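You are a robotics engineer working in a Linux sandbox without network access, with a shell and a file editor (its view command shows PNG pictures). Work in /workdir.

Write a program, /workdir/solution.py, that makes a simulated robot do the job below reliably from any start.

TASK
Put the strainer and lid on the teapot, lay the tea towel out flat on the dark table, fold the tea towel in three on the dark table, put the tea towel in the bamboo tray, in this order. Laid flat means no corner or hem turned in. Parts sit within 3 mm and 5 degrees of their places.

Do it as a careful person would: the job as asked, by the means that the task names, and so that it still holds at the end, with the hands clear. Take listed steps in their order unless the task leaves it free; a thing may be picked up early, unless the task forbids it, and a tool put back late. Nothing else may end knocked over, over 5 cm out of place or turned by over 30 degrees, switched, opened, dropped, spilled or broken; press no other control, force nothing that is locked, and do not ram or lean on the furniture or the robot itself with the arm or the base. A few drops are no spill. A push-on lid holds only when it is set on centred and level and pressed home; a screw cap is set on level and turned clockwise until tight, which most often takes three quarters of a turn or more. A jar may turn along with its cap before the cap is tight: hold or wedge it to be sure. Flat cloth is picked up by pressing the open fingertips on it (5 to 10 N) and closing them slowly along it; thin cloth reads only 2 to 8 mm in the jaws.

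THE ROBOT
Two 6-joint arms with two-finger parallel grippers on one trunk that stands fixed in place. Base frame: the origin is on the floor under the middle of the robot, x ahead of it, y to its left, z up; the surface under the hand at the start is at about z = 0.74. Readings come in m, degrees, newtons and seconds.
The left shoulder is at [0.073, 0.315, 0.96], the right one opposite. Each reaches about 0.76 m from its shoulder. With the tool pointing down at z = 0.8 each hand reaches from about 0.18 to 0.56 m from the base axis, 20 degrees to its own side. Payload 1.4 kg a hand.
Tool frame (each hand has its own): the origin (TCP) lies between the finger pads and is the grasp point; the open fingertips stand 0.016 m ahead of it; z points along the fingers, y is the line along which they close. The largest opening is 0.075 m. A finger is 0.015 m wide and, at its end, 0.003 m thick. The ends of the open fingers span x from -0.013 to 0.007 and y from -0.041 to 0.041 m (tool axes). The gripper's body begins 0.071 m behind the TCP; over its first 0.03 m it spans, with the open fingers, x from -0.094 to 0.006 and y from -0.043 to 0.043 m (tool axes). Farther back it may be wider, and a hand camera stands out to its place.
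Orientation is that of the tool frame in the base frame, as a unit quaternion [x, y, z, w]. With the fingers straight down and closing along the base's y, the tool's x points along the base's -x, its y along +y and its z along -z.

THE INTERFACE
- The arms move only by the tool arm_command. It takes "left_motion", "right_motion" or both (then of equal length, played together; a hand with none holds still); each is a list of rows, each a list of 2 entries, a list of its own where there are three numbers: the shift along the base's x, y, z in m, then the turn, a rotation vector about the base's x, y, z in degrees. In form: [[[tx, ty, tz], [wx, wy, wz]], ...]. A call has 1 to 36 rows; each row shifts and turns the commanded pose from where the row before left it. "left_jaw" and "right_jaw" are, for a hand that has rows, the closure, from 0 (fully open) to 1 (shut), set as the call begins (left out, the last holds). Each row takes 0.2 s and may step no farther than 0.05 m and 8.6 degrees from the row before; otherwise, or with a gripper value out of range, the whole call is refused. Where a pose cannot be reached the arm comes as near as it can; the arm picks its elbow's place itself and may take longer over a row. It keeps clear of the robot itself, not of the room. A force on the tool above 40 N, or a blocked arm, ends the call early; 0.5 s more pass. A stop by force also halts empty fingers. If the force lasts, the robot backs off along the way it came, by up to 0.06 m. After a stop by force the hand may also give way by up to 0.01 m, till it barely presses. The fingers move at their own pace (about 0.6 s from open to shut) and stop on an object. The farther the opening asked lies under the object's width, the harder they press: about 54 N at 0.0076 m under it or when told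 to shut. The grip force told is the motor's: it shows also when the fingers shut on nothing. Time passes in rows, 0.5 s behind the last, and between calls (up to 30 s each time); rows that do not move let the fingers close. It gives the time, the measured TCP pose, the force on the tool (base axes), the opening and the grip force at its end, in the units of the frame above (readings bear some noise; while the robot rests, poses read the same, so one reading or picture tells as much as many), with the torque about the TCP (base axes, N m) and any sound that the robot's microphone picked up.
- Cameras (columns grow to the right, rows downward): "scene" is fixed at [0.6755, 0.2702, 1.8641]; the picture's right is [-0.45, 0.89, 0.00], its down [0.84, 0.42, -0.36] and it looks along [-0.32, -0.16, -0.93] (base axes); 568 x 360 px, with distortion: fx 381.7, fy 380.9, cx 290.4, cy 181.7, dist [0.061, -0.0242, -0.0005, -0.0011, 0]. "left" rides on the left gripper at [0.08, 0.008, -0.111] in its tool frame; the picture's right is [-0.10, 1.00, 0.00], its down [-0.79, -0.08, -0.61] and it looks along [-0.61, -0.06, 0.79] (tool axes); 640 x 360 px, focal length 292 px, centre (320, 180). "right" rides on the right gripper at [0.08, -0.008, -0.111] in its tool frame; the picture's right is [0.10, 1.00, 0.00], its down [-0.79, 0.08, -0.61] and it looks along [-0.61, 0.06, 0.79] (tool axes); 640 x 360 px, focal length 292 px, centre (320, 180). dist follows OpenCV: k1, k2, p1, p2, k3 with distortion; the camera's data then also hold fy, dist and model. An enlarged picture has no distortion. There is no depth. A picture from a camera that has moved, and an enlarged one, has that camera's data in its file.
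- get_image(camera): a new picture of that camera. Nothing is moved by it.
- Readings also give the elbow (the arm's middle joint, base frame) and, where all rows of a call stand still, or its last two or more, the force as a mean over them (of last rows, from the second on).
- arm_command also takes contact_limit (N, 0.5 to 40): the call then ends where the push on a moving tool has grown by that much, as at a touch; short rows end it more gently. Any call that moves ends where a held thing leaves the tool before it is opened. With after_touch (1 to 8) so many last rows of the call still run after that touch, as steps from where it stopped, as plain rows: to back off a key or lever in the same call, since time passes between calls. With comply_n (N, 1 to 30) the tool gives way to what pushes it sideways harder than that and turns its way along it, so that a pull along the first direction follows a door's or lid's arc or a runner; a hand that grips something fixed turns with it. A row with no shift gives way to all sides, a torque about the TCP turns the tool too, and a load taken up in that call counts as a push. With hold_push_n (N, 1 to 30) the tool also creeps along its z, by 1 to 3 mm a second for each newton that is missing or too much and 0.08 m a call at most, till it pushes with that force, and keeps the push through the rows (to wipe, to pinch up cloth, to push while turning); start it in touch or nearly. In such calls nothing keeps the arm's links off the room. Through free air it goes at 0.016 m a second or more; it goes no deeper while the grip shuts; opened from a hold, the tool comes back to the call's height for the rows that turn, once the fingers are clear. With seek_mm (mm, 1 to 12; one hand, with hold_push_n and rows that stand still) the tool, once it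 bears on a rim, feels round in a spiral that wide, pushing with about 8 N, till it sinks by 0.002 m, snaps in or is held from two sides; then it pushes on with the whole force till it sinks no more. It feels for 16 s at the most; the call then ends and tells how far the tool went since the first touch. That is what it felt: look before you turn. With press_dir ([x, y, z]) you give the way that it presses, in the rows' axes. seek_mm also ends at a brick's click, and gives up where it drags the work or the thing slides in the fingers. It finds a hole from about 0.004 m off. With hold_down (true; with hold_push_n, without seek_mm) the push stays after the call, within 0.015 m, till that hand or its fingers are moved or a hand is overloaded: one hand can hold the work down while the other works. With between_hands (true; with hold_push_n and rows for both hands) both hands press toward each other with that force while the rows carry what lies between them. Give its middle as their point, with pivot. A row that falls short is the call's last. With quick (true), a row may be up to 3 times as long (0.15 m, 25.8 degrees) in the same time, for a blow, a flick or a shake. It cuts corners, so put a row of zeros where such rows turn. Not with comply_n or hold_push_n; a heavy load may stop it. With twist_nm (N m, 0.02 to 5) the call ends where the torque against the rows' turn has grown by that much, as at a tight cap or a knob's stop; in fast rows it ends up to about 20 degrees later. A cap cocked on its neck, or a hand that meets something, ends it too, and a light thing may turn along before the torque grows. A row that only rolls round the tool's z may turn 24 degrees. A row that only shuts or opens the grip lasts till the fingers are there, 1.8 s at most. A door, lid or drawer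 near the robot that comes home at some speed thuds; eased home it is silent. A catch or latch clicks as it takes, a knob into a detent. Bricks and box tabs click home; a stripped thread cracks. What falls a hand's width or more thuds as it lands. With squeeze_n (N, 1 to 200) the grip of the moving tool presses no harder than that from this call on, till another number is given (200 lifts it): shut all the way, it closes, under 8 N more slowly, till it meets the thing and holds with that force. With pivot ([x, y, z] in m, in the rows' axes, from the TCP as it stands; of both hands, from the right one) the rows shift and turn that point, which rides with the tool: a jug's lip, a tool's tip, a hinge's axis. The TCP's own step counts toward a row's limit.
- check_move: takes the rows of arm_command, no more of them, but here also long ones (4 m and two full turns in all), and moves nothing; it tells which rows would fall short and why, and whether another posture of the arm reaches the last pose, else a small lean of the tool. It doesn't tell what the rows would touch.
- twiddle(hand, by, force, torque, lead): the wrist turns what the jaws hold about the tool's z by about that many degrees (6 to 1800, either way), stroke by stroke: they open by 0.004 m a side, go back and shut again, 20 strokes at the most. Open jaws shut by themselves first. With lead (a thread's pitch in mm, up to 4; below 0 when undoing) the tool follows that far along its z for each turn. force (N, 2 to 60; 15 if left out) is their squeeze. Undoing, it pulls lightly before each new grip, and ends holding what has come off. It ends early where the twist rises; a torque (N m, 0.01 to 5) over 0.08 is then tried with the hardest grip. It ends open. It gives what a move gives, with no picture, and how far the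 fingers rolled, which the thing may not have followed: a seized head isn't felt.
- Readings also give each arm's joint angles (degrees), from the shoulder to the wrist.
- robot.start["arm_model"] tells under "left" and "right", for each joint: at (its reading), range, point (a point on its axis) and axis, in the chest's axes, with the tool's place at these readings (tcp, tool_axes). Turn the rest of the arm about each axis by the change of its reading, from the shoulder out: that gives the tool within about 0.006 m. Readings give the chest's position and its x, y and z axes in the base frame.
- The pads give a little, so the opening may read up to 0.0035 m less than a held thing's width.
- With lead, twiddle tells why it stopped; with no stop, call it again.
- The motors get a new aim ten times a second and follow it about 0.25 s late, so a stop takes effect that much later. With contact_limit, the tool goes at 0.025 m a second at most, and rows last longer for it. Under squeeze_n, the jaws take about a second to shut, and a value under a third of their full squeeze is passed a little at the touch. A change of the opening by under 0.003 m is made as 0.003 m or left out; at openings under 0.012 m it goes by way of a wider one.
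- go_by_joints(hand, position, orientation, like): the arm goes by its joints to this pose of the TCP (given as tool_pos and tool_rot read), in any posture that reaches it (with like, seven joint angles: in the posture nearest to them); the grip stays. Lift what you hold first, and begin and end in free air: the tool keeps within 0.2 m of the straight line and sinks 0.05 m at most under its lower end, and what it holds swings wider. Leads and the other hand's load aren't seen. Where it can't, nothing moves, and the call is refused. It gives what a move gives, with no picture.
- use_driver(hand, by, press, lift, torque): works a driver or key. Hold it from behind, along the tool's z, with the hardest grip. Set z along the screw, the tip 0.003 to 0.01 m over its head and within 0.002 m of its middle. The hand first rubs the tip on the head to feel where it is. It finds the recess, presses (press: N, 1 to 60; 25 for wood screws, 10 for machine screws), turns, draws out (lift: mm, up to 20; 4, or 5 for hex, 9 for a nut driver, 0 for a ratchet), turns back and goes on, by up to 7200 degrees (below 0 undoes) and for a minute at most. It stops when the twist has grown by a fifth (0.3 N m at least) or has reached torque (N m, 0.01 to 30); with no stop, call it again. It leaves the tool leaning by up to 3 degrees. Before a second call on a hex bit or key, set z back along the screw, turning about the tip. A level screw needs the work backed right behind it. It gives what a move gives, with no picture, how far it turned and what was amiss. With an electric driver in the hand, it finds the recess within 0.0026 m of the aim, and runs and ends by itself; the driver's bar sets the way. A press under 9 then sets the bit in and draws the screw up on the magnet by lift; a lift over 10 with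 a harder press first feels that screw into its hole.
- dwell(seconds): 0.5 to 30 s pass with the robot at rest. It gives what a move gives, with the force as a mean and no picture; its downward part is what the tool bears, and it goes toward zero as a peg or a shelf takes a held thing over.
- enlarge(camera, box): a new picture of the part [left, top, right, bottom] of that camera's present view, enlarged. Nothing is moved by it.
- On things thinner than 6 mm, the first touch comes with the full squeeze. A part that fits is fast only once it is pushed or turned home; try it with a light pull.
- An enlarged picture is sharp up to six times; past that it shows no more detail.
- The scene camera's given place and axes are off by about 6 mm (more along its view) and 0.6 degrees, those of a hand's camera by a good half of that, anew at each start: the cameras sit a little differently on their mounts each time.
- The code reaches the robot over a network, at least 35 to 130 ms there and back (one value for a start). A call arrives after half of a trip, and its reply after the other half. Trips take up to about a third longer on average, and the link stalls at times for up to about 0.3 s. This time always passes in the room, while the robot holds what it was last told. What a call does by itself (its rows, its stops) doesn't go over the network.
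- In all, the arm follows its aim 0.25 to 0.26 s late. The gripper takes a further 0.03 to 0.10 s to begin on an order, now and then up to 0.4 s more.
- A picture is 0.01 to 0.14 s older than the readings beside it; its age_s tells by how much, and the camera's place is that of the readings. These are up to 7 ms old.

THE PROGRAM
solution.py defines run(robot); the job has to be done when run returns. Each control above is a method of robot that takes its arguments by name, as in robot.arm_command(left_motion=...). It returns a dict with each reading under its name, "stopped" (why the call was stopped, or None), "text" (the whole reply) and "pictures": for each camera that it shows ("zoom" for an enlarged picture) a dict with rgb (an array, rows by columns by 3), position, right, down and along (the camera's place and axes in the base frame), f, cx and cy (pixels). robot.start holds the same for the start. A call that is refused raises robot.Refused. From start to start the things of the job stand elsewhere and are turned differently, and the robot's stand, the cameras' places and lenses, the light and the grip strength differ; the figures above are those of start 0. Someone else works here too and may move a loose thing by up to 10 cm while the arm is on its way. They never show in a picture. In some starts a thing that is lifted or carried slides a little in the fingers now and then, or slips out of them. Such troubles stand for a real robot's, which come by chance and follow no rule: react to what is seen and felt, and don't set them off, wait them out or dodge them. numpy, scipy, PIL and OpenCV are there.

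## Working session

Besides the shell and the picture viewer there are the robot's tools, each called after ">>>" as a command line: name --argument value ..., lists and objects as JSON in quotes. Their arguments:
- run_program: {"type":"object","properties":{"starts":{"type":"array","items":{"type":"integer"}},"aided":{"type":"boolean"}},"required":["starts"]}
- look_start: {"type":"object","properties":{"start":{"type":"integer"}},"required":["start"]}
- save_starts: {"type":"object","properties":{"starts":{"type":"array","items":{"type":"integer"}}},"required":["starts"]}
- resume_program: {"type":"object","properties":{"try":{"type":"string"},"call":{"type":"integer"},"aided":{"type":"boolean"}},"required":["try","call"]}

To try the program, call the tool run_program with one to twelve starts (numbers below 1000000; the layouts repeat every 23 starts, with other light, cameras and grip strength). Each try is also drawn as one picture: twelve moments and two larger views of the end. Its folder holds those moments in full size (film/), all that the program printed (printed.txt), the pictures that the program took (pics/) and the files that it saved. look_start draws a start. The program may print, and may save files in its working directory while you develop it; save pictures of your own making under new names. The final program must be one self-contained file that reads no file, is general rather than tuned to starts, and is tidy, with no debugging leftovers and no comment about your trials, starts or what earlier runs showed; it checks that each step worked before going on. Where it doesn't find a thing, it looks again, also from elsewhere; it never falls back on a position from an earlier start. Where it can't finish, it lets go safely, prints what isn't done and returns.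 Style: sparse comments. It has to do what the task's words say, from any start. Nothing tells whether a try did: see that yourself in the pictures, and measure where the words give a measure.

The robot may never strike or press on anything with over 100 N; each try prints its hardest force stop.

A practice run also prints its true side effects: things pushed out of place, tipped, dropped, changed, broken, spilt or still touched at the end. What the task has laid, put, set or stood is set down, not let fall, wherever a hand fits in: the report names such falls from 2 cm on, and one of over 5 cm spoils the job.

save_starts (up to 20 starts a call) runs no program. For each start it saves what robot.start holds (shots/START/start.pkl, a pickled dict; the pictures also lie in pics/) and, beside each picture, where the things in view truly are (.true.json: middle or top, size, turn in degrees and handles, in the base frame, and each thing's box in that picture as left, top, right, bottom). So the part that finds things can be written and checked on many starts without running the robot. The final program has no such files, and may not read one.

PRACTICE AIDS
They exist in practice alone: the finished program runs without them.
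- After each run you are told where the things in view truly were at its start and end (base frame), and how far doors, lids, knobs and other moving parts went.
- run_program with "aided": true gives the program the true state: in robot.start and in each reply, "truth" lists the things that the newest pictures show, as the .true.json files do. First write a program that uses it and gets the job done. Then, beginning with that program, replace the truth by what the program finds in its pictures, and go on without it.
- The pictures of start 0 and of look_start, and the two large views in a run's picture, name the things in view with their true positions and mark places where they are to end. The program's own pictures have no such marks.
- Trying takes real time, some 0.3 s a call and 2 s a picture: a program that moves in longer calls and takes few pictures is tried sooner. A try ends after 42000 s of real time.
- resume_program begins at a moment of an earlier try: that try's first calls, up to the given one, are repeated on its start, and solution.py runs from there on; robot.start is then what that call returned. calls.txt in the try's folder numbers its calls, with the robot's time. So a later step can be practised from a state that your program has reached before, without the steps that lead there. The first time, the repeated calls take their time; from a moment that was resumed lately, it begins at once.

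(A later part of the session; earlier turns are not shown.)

View /workdir/tmp/m.png

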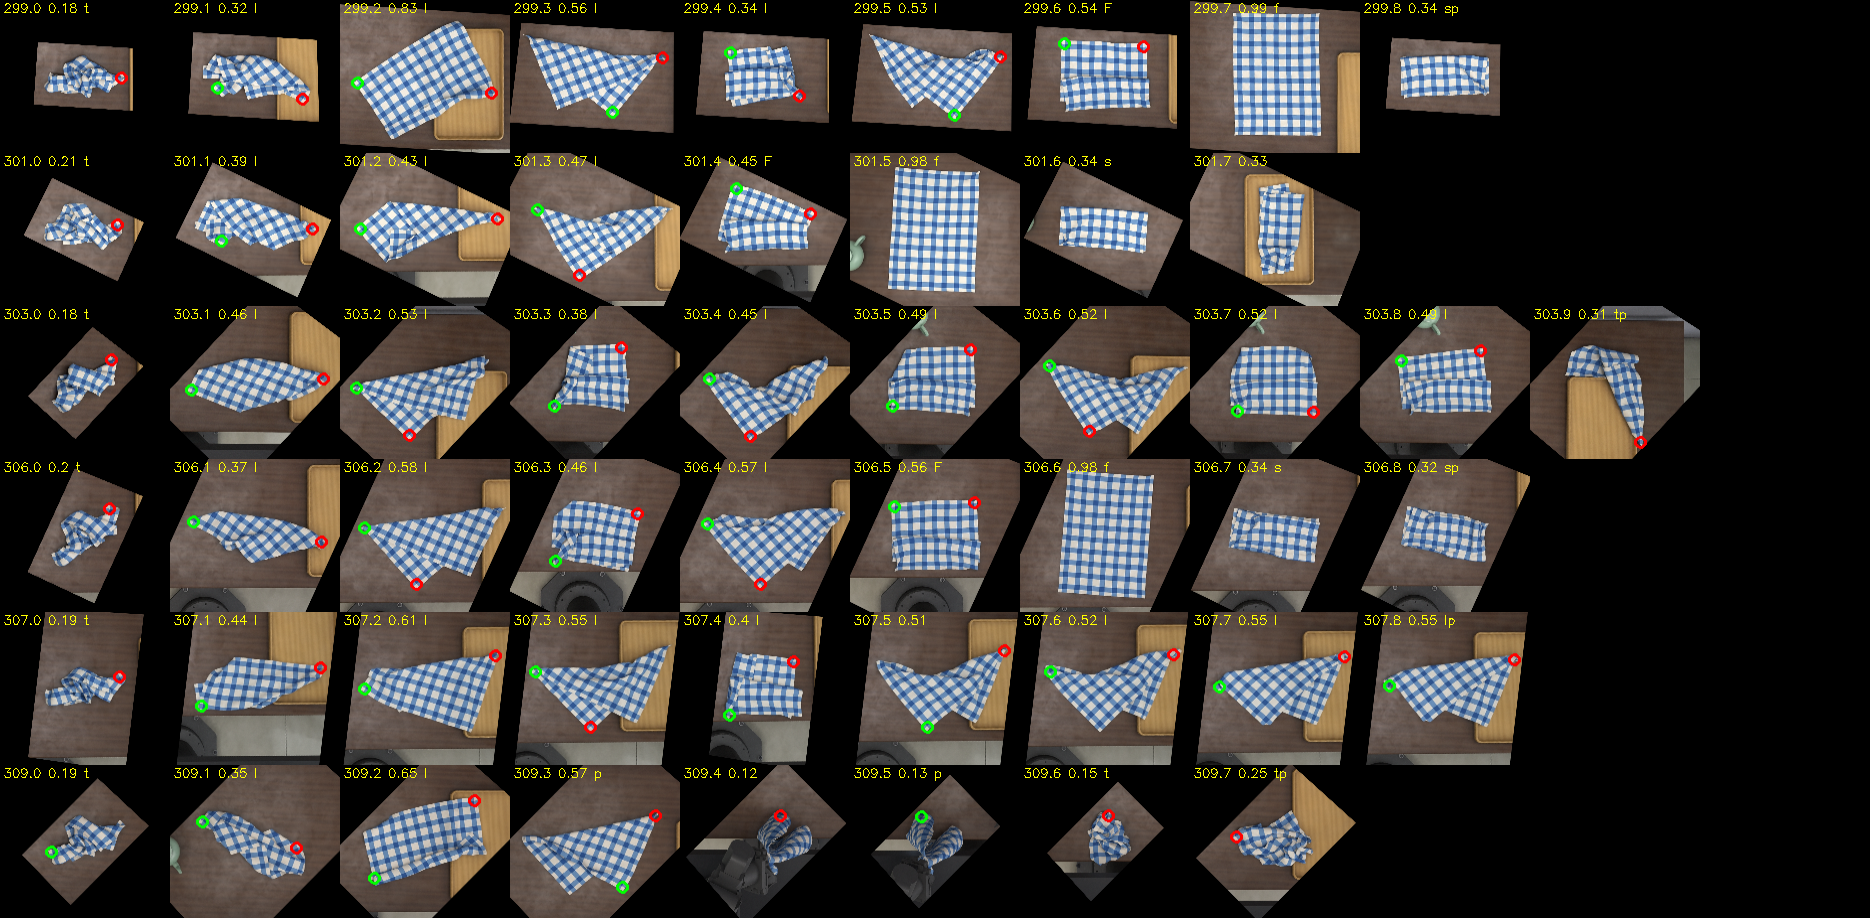

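```bash
cd /workdir; ls; wc -l src/*.py
```

```text
build.py
dev.py
ed.py
exp
lg.sh
mont.py
pics
runs
sheet.py
shots
solution.py
src
start0
t1.py
t10.py
t11.py
t12.py
t13.py
t14.py
t15.py
t16.py
t17.py
t18.py
t19.py
t2.py
t20.py
t21.py
t22.py
t23.py
t24.py
t25.py
t26.py
t27.py
t28.py
t29.py
t3.py
t30.py
t31.py
t32.py
t33.py
t34.py
t35.py
t36.py
t37.py
t38.py
t39.py
t4.py
t40.py
t41.py
t42.py
t43.py
t44.py
t45.py
t46.py
t47.py
t48.py
t49.py
t5.py
t50.py
t51.py
t52.py
t53.py
t54.py
t55.py
t56.py
t57.py
t58.py
t59.py
t6.py
t60.py
t61.py
t62.py
t63.py
t64.py
t65.py
t66.py
t67.py
t68.py
t7.py
t8.py
t9.py
t_ik.py
tags.py
tmp
  202 src/a_base.py
  194 src/b_see.py
  189 src/c_rig.py
  223 src/d_room.py
  135 src/e_round.py
  131 src/e_shape.py
  319 src/f_teapot.py
  455 src/f_towel.py
   31 src/z_run.py
 1879 total
```

```bash
cd /workdir; cat src/f_towel.py
```

```text
class Towel:
    """Spreads, folds and stows the towel."""

    STEPS = "lay the tea towel out flat", "fold the tea towel in three", "put the tea towel in the tray"
    HOVER = TABLE + 0.12
    RUN = 0.44
    THIRD = 0.133
    # Ways to pinch: how far in, the angle between the fingers' line and the way in, and the closure to begin with.
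    FLAT = (0.015, 90, 0.5), (0.017, 65, 0.5), (0.014, 45, 0.5), (0.017, 90, 0.3)
    BUNCHED = (0.015, 90, 0.5), (0.027, 90, 0.4), (0.012, 0, 0.5), (0.02, 60, 0.3)
    LAYERED = (0.026, 90, 0), (0.026, 0, 0), (0.026, 90, 0), (0.026, 0, 0)

    def __init__(self, rig, room, planner):
        self.rig, self.room, self.planner = rig, room, planner
        self.grips, self.corners, self.missed, self.done = {}, {}, [], []
        self.stage, self.luck = 0, np.random.default_rng(1)

    def find(self):
        """The towel as it lies, with the hands out of the way; it looks again with them elsewhere."""
        for way in range(3):
            self.planner.park(way=way)
            if shape := self.look():
                return shape
        raise Failure("the tea towel is not to be seen")

    def look(self):
        whole = self.rig.look("scene")
        if not self.grips:
            self.room.survey(whole)
        grid = Grid([0.05, -0.9], [0.95, 0.9], 0.004)
        blue = whole.sample(Colours(whole.rgb, 0.6).blue.astype(np.float32), grid.points()) > 0.5
        parts = blobs(morph(morph(blue, cv2.MORPH_CLOSE, 5), cv2.MORPH_OPEN, 2), 200)
        if not parts:
            return None
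        cells = grid.place(np.argwhere(morph(parts[0], cv2.MORPH_DILATE, 10)))
        view = self.rig.close_up("scene", np.c_[cells, np.full(len(cells), TABLE)])
        shape = Shape(view, Grid(cells.min(0), cells.max(0), 0.001))
        return shape if shape.area > 0.005 else None

    def ways(self, pick, hand):
        """Ways for a hand to pinch its corner: a place, the line along which the fingers close, and their closure."""
        c = pick[hand]
        side = np.sign(left_of(c.inward) @ (pick[OTHER[hand]].tip - c.tip)) if len(pick) == 2 else 1
        return [(c.tip + inset * c.inward, heading(bearing(c.inward) + side * angle), closure)
                for inset, angle, closure in (self.FLAT if c.flat else self.BUNCHED)]

    def press(self, spots, rots, force):
        """Sets open fingertips on the cloth and leans on them; returns the hands that got there."""
        rig = self.rig

        def pose(h, z):
            floor = TABLE + 0.006 * (self.room.off_tray(spots[h][0]) < 0)
            return at(spots[h][0], floor + z) - TIP * rots[h][:, 2], rots[h]

        def pressed(h):
            pos, rot = pose(h, -0.006)
            return pos - rig.arms[h].give(pos, rot, force * UP), rot

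        rig.move({h: [pose(h, 0.022)] for h in spots}, step=0.04, jaws={h: spot[2] for h, spot in spots.items()})
        rig.settle(spots)
        hands = [h for h in spots if norm(rig.tip(h)[:2] - spots[h][0]) < 0.015]
        if hands and rig.move({h: [pose(h, 0), pressed(h)] for h in hands}, step=0.008) and len(hands) == 2:
            for h in hands:
                rig.move({h: [pressed(h)]}, step=0.008)
        return hands

    def pinch(self, pick, ways=None, slack=30.0, least=(0.00135, 0.0008), force=6):
        """Pinches the cloth up at each hand's corner, trying its ways in turn; lets go if one hand has no luck."""
        rig, spots, down = self.rig, {}, False
        self.corners, rounds = pick, list(zip(*(ways or self.ways(pick, h) for h in pick)))
        for tries in rounds:
            hands = [h for h in pick if h not in self.grips]
            spots.update({h: way for h, way in zip(pick, tries) if h in hands})
            rots, cost = self.planner.grips(spots, slack)
            if cost > 12:
                continue
            if down:
                rig.move({h: [(rig.pos(h) + 0.015 * UP, rig.rot(h))] for h in hands}, step=0.04)
            elif self.planner.travel({h: (at(spots[h][0], self.HOVER), rots[h]) for h in hands}, jaws={h: spots[h][2] for h in hands}):
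                for h in hands:
                    rig.sight(h)
            else:
                break
            down = True
            if hands := self.press({h: spots[h] for h in hands}, rots, force):
                rig.jaws(dict.fromkeys(hands, 1), rows=2)
            self.grips.update({h: rots[h] for h in hands if rig.width(h) >= least[tries is rounds[-1]]})
            if len(self.grips) == len(pick):
                self.missed = []
                return True
        self.missed += [c.tip for h, c in pick.items() if h not in self.grips]
        if down:
            self.grips = rots
            self.release()
        return False

    def holds(self):
        return all(self.rig.width(h) > 0.0005 for h in self.grips)

    def release(self, closure=0.3):
        hands, self.grips = list(self.grips), {}
        self.rig.jaws(dict.fromkeys(hands, closure))
        self.rig.settle(hands)
        self.rig.shift({h: 0.02 * UP - 0.035 * self.rig.rot(h)[:, 2] for h in hands}, step=0.025)

    def carry(self, tips, ends, **options):
        """Takes the held cloth along a path, going on after a stop unless it has slipped."""
        for _ in range(3):
            stopped = self.planner.follow(tips, ends, **options)
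            if not self.holds():
                raise Mishap
            gaps = np.max([norm(np.array(points) - self.rig.tip(h)) for h, points in tips.items()], 0)
            if not stopped or gaps[-1] < 0.02:
                return
            tips = {h: points[min(gaps.argmin() + 1, len(points) - 1):] for h, points in tips.items()}
        if gaps[-1] > 0.05:
            raise Mishap

    def put_down(self):
        """Lays down whatever is still held, trailing it out if it hangs from one of two hands."""
        rig = self.rig
        lost = [h for h in self.grips if rig.width(h) <= 0.0005]
        self.grips = {h: rot for h, rot in self.grips.items() if h not in lost}
        if lost:
            self.planner.park(lost)
        if lost and self.grips:
            with contextlib.suppress(Mishap):
                self.trail_out(*self.grips)
        if self.grips and self.holds():
            spots = self.plot(list(self.grips), 0.2 * (len(self.grips) - 1), 0.2, 0.2, 0.1, range(-90, 91, 30))[0]
            self.planner.follow({h: [at(p, max(rig.tip(h)[2], TABLE + 0.1)), at(p, TABLE + 0.02)] for h, p in spots.items()}, self.grips)
        if self.grips:
            self.release()

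    def stretch(self):
        """Draws the hands apart until the cloth is taut, eases off, and returns its span."""
        rig = self.rig
        rig.settle()
        while self.holds():
            line = rig.tip("left") - rig.tip("right")
            lag = (rig.aim["left"][0] - rig.aim["right"][0] - rig.reading("left")[0] + rig.reading("right")[0]) @ unit(line)
            if lag > 0.026:
                by = unit(line) * (lag - 0.004) / 2
                rig.shift({"left": -by, "right": by})
                rig.settle()
            if lag > 0.026 or norm(line) > 0.42 or rig.shift({h: SIDE[h] * 0.018 * unit(line) for h in HANDS}):
                return norm(rig.tip("left") - rig.tip("right"))
        raise Mishap

    def reach(self, hand, spot, most=0.52):
        radius = norm(spot - self.rig.arms[hand].base)
        return (over(radius, most, 0.06) + over(radius, most - 0.2, 0.5) + over(-radius, -0.25, 0.06)
                + over(-spot[..., 0], -0.275, 0.025))

    def access(self, hand, spot, most=0.52):
        """The cost of pinching or letting go at a place; far out the hand leans, and needs room behind it."""
        room, out = self.room, spot - self.rig.arms[hand].base
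        behind = spot - unit(out) * np.interp(norm(out), [0.42, 0.56], [0, 0.12])[..., None]
        crowding = over(-room.off_things(spot), -0.07, 0.04) + np.minimum(over(-room.off_things(behind), -0.05, 0.022), 1.5)
        return (self.reach(hand, spot, most) + crowding
                + over(-abs(room.off_tray(spot)), -0.03, 0.025) + over(-room.on_table(spot), -0.02, 0.012))

    def strain(self, pick):
        """The cost of the hands' turns for a pick, in the easier of two ways."""
        return min(self.planner.grips({h: self.ways(pick, h)[k] for h in pick})[1] + k for k in (0, 2))

    def plot(self, hands, span, run, width, border, angles, extra=None, judge=None, taper=0.0, most=0.52):
        """The best place to lay hanging cloth: the hands' last places, and the way in which it trails."""
        room = self.room
        x, y, angle = np.meshgrid(room.near + np.arange(0.025, 0.56, 0.015), np.arange(-0.6, 0.61, 0.015), list(angles))
        middle, trail = np.c_[x.ravel(), y.ravel()], heading(angle.ravel())
        across = left_of(trail) * np.sign(trail[:, :1])
        spots = {h: middle + SIDE[h] * span / 2 * across for h in hands}
        cost = sum(self.access(h, p, most) + self.reach(h, p + trail * run, 0.7) for h, p in spots.items())
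        for spot, radius, _ in room.solids():
            a, b = dot(spot - middle, trail), dot(spot - middle, across)
            gap = np.hypot(np.maximum(abs(a - run / 2) - run / 2, 0), np.maximum(abs(b) - width / 2, 0)) - radius
            cost = cost + over(-gap, -0.04, 0.025)
        keep = np.argsort(cost)[:8000]
        spots, trail = {h: p[keep] for h, p in spots.items()}, trail[keep]
        cover = [(a * run, b * (width - 2 * a * taper)) for a in np.linspace(0, 1, 9) for b in np.linspace(-0.5, 0.5, 5)]
        cloth = middle[keep, None] + np.array(cover) @ np.stack([trail, across[keep]], 1)
        cost = cost[keep] + over(-room.on_table(cloth).min(1), -border, 0.015) + (extra(spots, trail, room.off_tray(cloth)) if extra else 0)
        least = np.inf
        for k in np.argsort(cost)[np.arange(24) ** 2 // 2]:
            place = {h: p[k] for h, p in spots.items()}, trail[k]
            if cost[k] < least and (total := cost[k] + (judge(*place) if judge else 0)) < least:
                least, best = total, place
        self.cost = least
        return best

    def flat_plot(self, span):
        """The place for laying the towel flat, away from the robot, by a short hem."""
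        def extra(spots, trail, tray):
            return ((1 + trail[:, 0]) / 0.04 + over(-tray.min(1), -0.035, 0.02)
                    + sum(self.reach(h, p + self.RUN * trail) + 0.5 * self.access(h, p + 0.39 * trail) for h, p in spots.items()))

        def judge(spots, trail):
            return self.headroom(spots, trail)[0] + self.fit(spots, trail, self.RUN, 0.425)

        return self.plot(HANDS, span, 0.4, 0.3, 0.025, range(156, 205, 4), extra, judge, most=0.7)

    def fit(self, spots, trail, along, height):
        """The cost of holding a short hem at a point over the trail."""
        tips = {h: at(p + along * trail, TABLE + height) for h, p in spots.items()}
        return sum(self.planner.choices(h, tips[h], tool(bearing(-trail) + SIDE[h] * 45, 20), tips[OTHER[h]])[2].min() for h in HANDS)

    def headroom(self, spots, trail):
        """The cost of letting go of a short hem at the far places, and the lowest height at which the hands fit in."""
        return min((self.fit(spots, trail, 0, z) + 70 * (z - 0.04), z) for z in (0.04, 0.055, 0.07))

    def interim_plot(self, span, run, border, angles, hems, taper=0.0):
        """A place where short hems, given by their ends along and across the trail, are easy to take next."""
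        def picks(spots, trail, hem):
            middle, across = (spots["left"] + spots["right"]) / 2, unit(spots["left"] - spots["right"])
            a, b = (middle + p * trail + q * across for p, q in hem)
            along = unit(b - a)
            square = left_of(along) * np.sign(dot(left_of(along), middle + trail * run / 2 - a))[..., None]
            return [{h: Corner(a, unit(square + along), 1, True), OTHER[h]: Corner(b, unit(square - along), 1, True)} for h in HANDS]

        def burden(pick):
            return sum(self.access(h, c.tip) + over(-self.planner.off_arm(h, c.tip, pick[OTHER[h]].tip), -0.23, 0.03)
                       for h, c in pick.items())

        def extra(spots, trail, tray):
            costs = [np.min([burden(pick) for pick in picks(spots, trail, hem)], 0) for hem in hems]
            return np.min(costs, 0) + 0.3 * np.minimum(np.max(costs, 0), 6) + (tray < 0).mean(1)

        def judge(spots, trail):
            return self.strain(min((pick for hem in hems for pick in picks(spots, trail, hem)), key=burden))

        return self.plot(HANDS, span, run, span + 0.03, border, angles, extra, judge, taper)

    def turned(self, inward):
        """The hands' turns that keep each pinch as it was made when the way into the cloth changes."""
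        return {h: turn([0, 0, bearing(inward[h]) - bearing(self.corners[h].inward)]) @ rot for h, rot in self.grips.items()}

    def sweep(self, spots, trail, way, ends, **options):
        """Carries the cloth through points given by distance along the trail and height."""
        self.carry({h: [at(p + trail * a, TABLE + z) for a, z in way] for h, p in spots.items()}, ends, **options)

    def lay(self, spots, trail, length, drag, ends, floor=0.0):
        """Lowers hanging cloth while drawing it along, and lets go."""
        self.sweep(spots, trail, [(length + drag, length + 0.03 + floor)], ends)
        self.rig.call("dwell", seconds=0.8)
        way = np.array([(length + drag - 0.08, length - 0.03), (drag + 0.07, 0.07), (0.03, 0.04), (0, 0.008)])
        self.sweep(spots, trail, way + [0, floor], ends, step=0.04)
        self.release()

    def hang(self, middle, trail, apart, ends):
        """Lifts the towel clear of the table between the hands, and returns its span."""
        across = left_of(trail) * np.sign(trail[0])
        self.carry({h: [at(self.rig.tip(h), TABLE + 0.1)] + [at(middle + SIDE[h] * apart / 2 * across, TABLE + z) for z in (0.36, 0.44)]
                    for h in HANDS}, ends, ease=3)
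        return self.stretch()

    def lay_flat(self, span, ends):
        """Lays the towel, hanging near the robot by a short hem, out as far as it goes."""
        spots, trail = self.flat_plot(span)
        self.sweep(spots, trail, [(self.RUN, 0.425)], ends, ease=3)
        self.snap('hung')
        way = np.array([(0.91, 0.385), (0.63, 0.29), (0.31, 0.185), (0.11, 0.095), (0, self.headroom(spots, trail)[1])]) * [self.RUN, 1]
        self.sweep(spots, trail, way, ends, step=0.04, ease=3)
        self.snap('low')
        self.release()

    def lay_end(self, span):
        """Lays the hem that hangs free where both hands can take it from behind, and the rest in pleats."""
        spots, trail = self.interim_plot(span, 0.21, 0.025, range(-40, 41, 8), [((0.21, 0.145), (0.21, -0.145))])
        ends = self.turned({h: trail - SIDE[h] * left_of(trail) for h in HANDS})
        wedge = sum(SIDE[h] for h, c in self.corners.items() if c.flat)
        slant = wedge and wedge * self.variant('slant', (0, 22))
        middle = (spots["left"] + spots["right"]) / 2

        def sweep(way, **options):
            self.carry({h: [at(middle + a * trail, TABLE + z + abs(np.sin(np.radians(s))) * span / 2)
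                            + SIDE[h] * span / 2 * tilted(90 - s, bearing(trail) + 90) for a, z, s in way] for h in HANDS}, ends, **options)

        sweep([(0.31, 0.43, slant)], ease=5)
        self.snap('hung')
        sweep([(0.24, 0.37, slant), (0.09, 0.3, 0), (0, 0.26, 0), (0.01, 0.19, 0), (0.11, 0.11, 0), (0.06, 0.06, 0), (0, 0.02, 0)], step=0.04, ease=2)
        self.release()

    def trail_out(self, hand):
        """Hangs the towel by one corner and trails it out on the table."""
        def extra(spots, trail, tray):
            tail = spots[hand] + trail * 0.48
            return self.access(OTHER[hand], tail) + self.reach(hand, tail, 0.61) + 0.5 * (tray < 0).mean(1)

        spots, trail = self.plot([hand], 0, 0.5, 0.2, 0.05, -SIDE[hand] * np.arange(45, 136, 15), extra)
        ends, tip = self.turned({hand: trail}), self.rig.tip(hand)
        start = spots[hand] + trail * 0.5
        self.carry({hand: [at(tip, max(tip[2], TABLE + 0.15)), at((tip[:2] + start) / 2, TABLE + 0.45)]}, ends)
        self.lay(spots, trail, 0.47, 0.03, ends)

    def spread(self, behind):
        """Hangs the towel between the two held corners, feels which they are, and lays it down."""
        apart = min(norm(self.corners["left"].tip - self.corners["right"].tip) - 0.05, 0.38)
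        spots, trail = self.flat_plot(min(apart, 0.27))
        ends = self.turned({h: (trail if behind else -trail) + SIDE[h] * left_of(trail) for h in HANDS})
        ends = {h: turn(at(40 * behind * left_of(trail), 0)) @ rot for h, rot in ends.items()}
        along = self.RUN if behind and all(c.flat for c in self.corners.values()) else 0.33
        span = self.hang((spots["left"] + spots["right"]) / 2 + along * trail, trail, apart, ends)
        if span < 0.33 and behind:
            self.lay_flat(span, ends)
        elif span < 0.33:
            self.lay_end(span)
        elif span < 0.415:
            hems = [((0, s * span / 2), (0.27, s * span / 2)) for s in (1, -1)]
            spots, trail = self.interim_plot(span, 0.37, 0.06, range(-50, 51, 10), hems)
            self.lay(spots, trail, 0.29, 0.08, self.turned({h: trail - SIDE[h] * left_of(trail) for h in HANDS}), 0.025)
        else:
            hems = [((0, s * span / 2), (0.22, s * (span / 2 - 0.15))) for s in (1, -1)]
            spots, trail = self.interim_plot(span, 0.26, 0.015, range(140, 221, 10), hems, 0.15)
            self.lay(spots, trail, 0.23, 0.11, self.turned({h: SIDE[h] * left_of(trail) for h in HANDS}))

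    def worth(self, shape, a, b):
        """How much hanging the towel between a left and a right corner should open it."""
        apart, trust = norm(a.tip - b.tip), a.trust * b.trust
        behind = shape.behind(a, b)
        astride = np.interp(min((behind > 0.02).sum(), (behind < -0.02).sum()) * shape.grid.cell ** 2, [0.0003, 0.0015], [0, 1])
        crumpled = np.interp(shape.area, [0.048, 0.058], [1, 0])
        if apart > 0.44:
            return trust * (0.2 + 0.5 * max(crumpled, astride * (shape.area < 0.09)))
        if apart > 0.33:
            return trust * (0.1 + 0.65 * max(crumpled, astride * (shape.area < 0.064)))
        if not (0.245 < apart < 0.32 and shape.hemmed(a, b)):
            short = np.interp(apart, [0.19, 0.245, 0.25], [0.4 * crumpled, crumpled, 1])
            return 0.8 * trust * short * (1 - 0.7 * astride * (1 - crumpled)) * (0.5 if shape.area > 0.095 else 1)
        if a.flat and b.flat:
            return 3.0 if behind.mean() > 0 else 1.6
        if shape.area > 0.095:
            return 0.5
        return 1.3 * min(trust / 0.7, 1) * (1.2 if shape.on_top(a, b) else 0.6)

    def options(self, shape):
        """Corners for one hand or for both, with their worth."""
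        corners = shape.corners()
        corners = [c._replace(trust=max(c.trust, 0.8)) if any(norm(c.tip - d.tip) > 0.44 for d in corners) else c for c in corners]
        if shape.area > 0.085:
            corners = [c for c in corners if c.trust > 0.6]
            corners += [c for c in shape.box_corners() if all(norm(c.tip - d.tip) > 0.03 for d in corners)]
        extent = norm(shape.hull - shape.middle).max()
        for h in HANDS:
            edge = shape.outline[self.access(h, shape.outline).argmin()]
            for c in corners + [Corner(edge, unit(shape.about(edge, 0.04).mean(0) - edge), 0, False)]:
                worth = 0.14 * c.trust + 0.18 * (norm(c.tip - shape.middle) / extent) ** 2
                yield worth * np.interp(shape.area, [0.035, 0.06], [1, 0.35]), {h: c}
        for a, b in itertools.permutations(corners, 2):
            if shape.area > 0.027 and norm(a.tip - b.tip) > 0.19 and a.tip[1] > b.tip[1] - 0.08:
                yield self.worth(shape, a, b), {"left": a, "right": b}

    @staticmethod
    def kind(shape, pick):
        """One corner, or two that span a short hem (taken from before or behind), a long hem or a diagonal."""
        size = int(np.digitize(norm(np.ptp([c.tip for c in pick.values()], axis=0)), [0.1, 0.33, 0.44]))
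        return size, size == 1 and bool(shape.behind(*pick.values()).mean() > 0)

    def choose(self, shape):
        """The most promising corners; a kind of step that was just repeated counts for less."""
        def merit(worth, pick):
            repeats = len(list(itertools.takewhile(self.kind(shape, pick).__eq__, self.done[::-1])))
            burden = sum(0.2 * self.access(h, c.tip + 0.015 * c.inward) + 0.7 * sum(norm(c.tip - p) < 0.04 for p in self.missed)
                         for h, c in pick.items())
            return np.log(worth + 1e-4) - 0.5 * repeats - burden + self.luck.normal(0, 0.07)

        options = sorted(((merit(*option), option[1]) for option in self.options(shape)), key=lambda o: -o[0])[:10]
        return max(options, key=lambda o: o[0] - (self.strain(o[1]) / 8) ** 2)[1]

    def open_up(self, shape):
        pick = self.choose(shape)
        if self.pinch(pick):
            self.done.append(self.kind(shape, pick))
            self.spread(self.done[-1][1]) if len(pick) == 2 else self.trail_out(*pick)

    def fold(self, shape):
        """Lifts the near hem and lays the towel back and forth in three layers."""
        axis = shape.box()[1]
        corners = {h: Corner(tip, unit(axis - SIDE[h] * left_of(axis)), 1, True) for h, tip in shape.ends(-axis).items()}
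        if not self.pinch(corners):
            return
        half = norm(corners["left"].tip - corners["right"].tip) / 2 - 0.014
        middle = (corners["left"].tip + corners["right"].tip) / 2 + 0.011 * axis
        middle = middle + axis * (max(self.room.near, 0.25) + 0.02 - middle[0])
        self.sweep({h: middle + SIDE[h] * half * left_of(axis) for h in HANDS}, axis, [(0.01, 0.06), (0, 0.245)], self.grips, step=0.035)
        shape = self.look()
        if shape is None:
            raise Mishap
        far = shape.ends(axis)
        across = unit(far["left"] - far["right"])
        if abs(norm(far["left"] - far["right"]) - 0.29) > 0.03:
            raise Mishap
        hem = {h: (far["left"] + far["right"]) / 2 + SIDE[h] * half * across for h in HANDS}
        way = [(self.THIRD - 0.01, 0.255), (-0.02, 0.115), (0.02, 0.1), (self.THIRD - 0.04, 0.045), (self.THIRD - 0.011, 0.018)]
        self.sweep(hem, left_of(across), way, self.grips, step=0.03)
        self.release()

    def lies_ready(self, shape):
        """Whether flat cloth lies free on the table, with its near hem within reach of both hands."""
        room, axis = self.room, shape.box()[1]
        free = min(room.on_table(shape.hull).min(), room.off_tray(shape.outline).min(), room.off_things(shape.outline).min())
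        return free > 0 and axis[0] > 0.9 and all(self.access(h, tip + 0.012 * axis) < 2.5 for h, tip in shape.ends(-axis).items())

    def folded(self, shape, fill=0.87):
        _, _, length, width = shape.box()
        return 0.265 < length < 0.325 and 0.122 < width < 0.168 and shape.area > fill * length * width

    def stowed(self, shape):
        return self.folded(shape, 0.8) and self.room.off_tray(shape.hull).max() < 0.002

    def stow(self, shape):
        """Hangs the folded towel by all layers of one end and lays it along the tray."""
        middle, axis, length, _ = shape.box()
        axis = axis * np.sign(axis[1])
        end = Corner(middle - axis * length / 2, axis, 1, False)
        ways = self.variant('stow', (self.LAYERED, self.LAYERED[::-1], ((0.022, 90, 0.3),) + self.LAYERED))
        ways = [(end.tip + inset * axis, heading(bearing(axis) + angle), closure) for inset, angle, closure in ways]
        if not self.pinch({"right": end}, ways, 12, (0.0068, 0.0068), 9):
            return
        self.snap('pinched')
        centre, trail, _ = self.room.tray
        spots, ends = {"right": centre - 0.125 * trail}, self.turned({"right": trail})
        self.carry({"right": [at(end.tip + 0.035 * axis, TABLE + 0.1), at(end.tip + 0.075 * axis, TABLE + 0.32)]}, self.grips, step=0.035)
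        self.sweep(spots, trail, [(0.34, 0.32)], ends)
        self.rig.call("dwell", seconds=0.8)
        self.snap('hung')
        self.sweep(spots, trail, [(0.34, 0.28), (0.24, 0.225), (0.12, 0.13), (0.04, 0.05), (0, 0.012)], ends, step=0.03)
        self.snap('low')
        if self.variant('smooth', (0, 1)):
            self.rig.shift({"right": -0.02 * UP}, step=0.01)
        self.release(0)

    def finish(self, seconds):
        """Does whichever step the towel's state calls for, until it lies folded in the tray."""
        end, tried_fold = self.rig.state["t"] + seconds, False
        while self.rig.state["t"] < end:
            shape = self.find()
            try:
                if tried_fold and self.stowed(shape):
                    self.stage = 3
                    return
                if tried_fold and self.folded(shape):
                    self.stage = 2
                    self.stow(shape)
                elif tried_fold := shape.faults() == [] and self.lies_ready(shape):
                    self.stage = 1
                    self.fold(shape)
                else:
                    self.stage = 0
                    self.open_up(shape)
            except Mishap:
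                self.put_down()
        raise Failure("the tea towel has taken too long")
```

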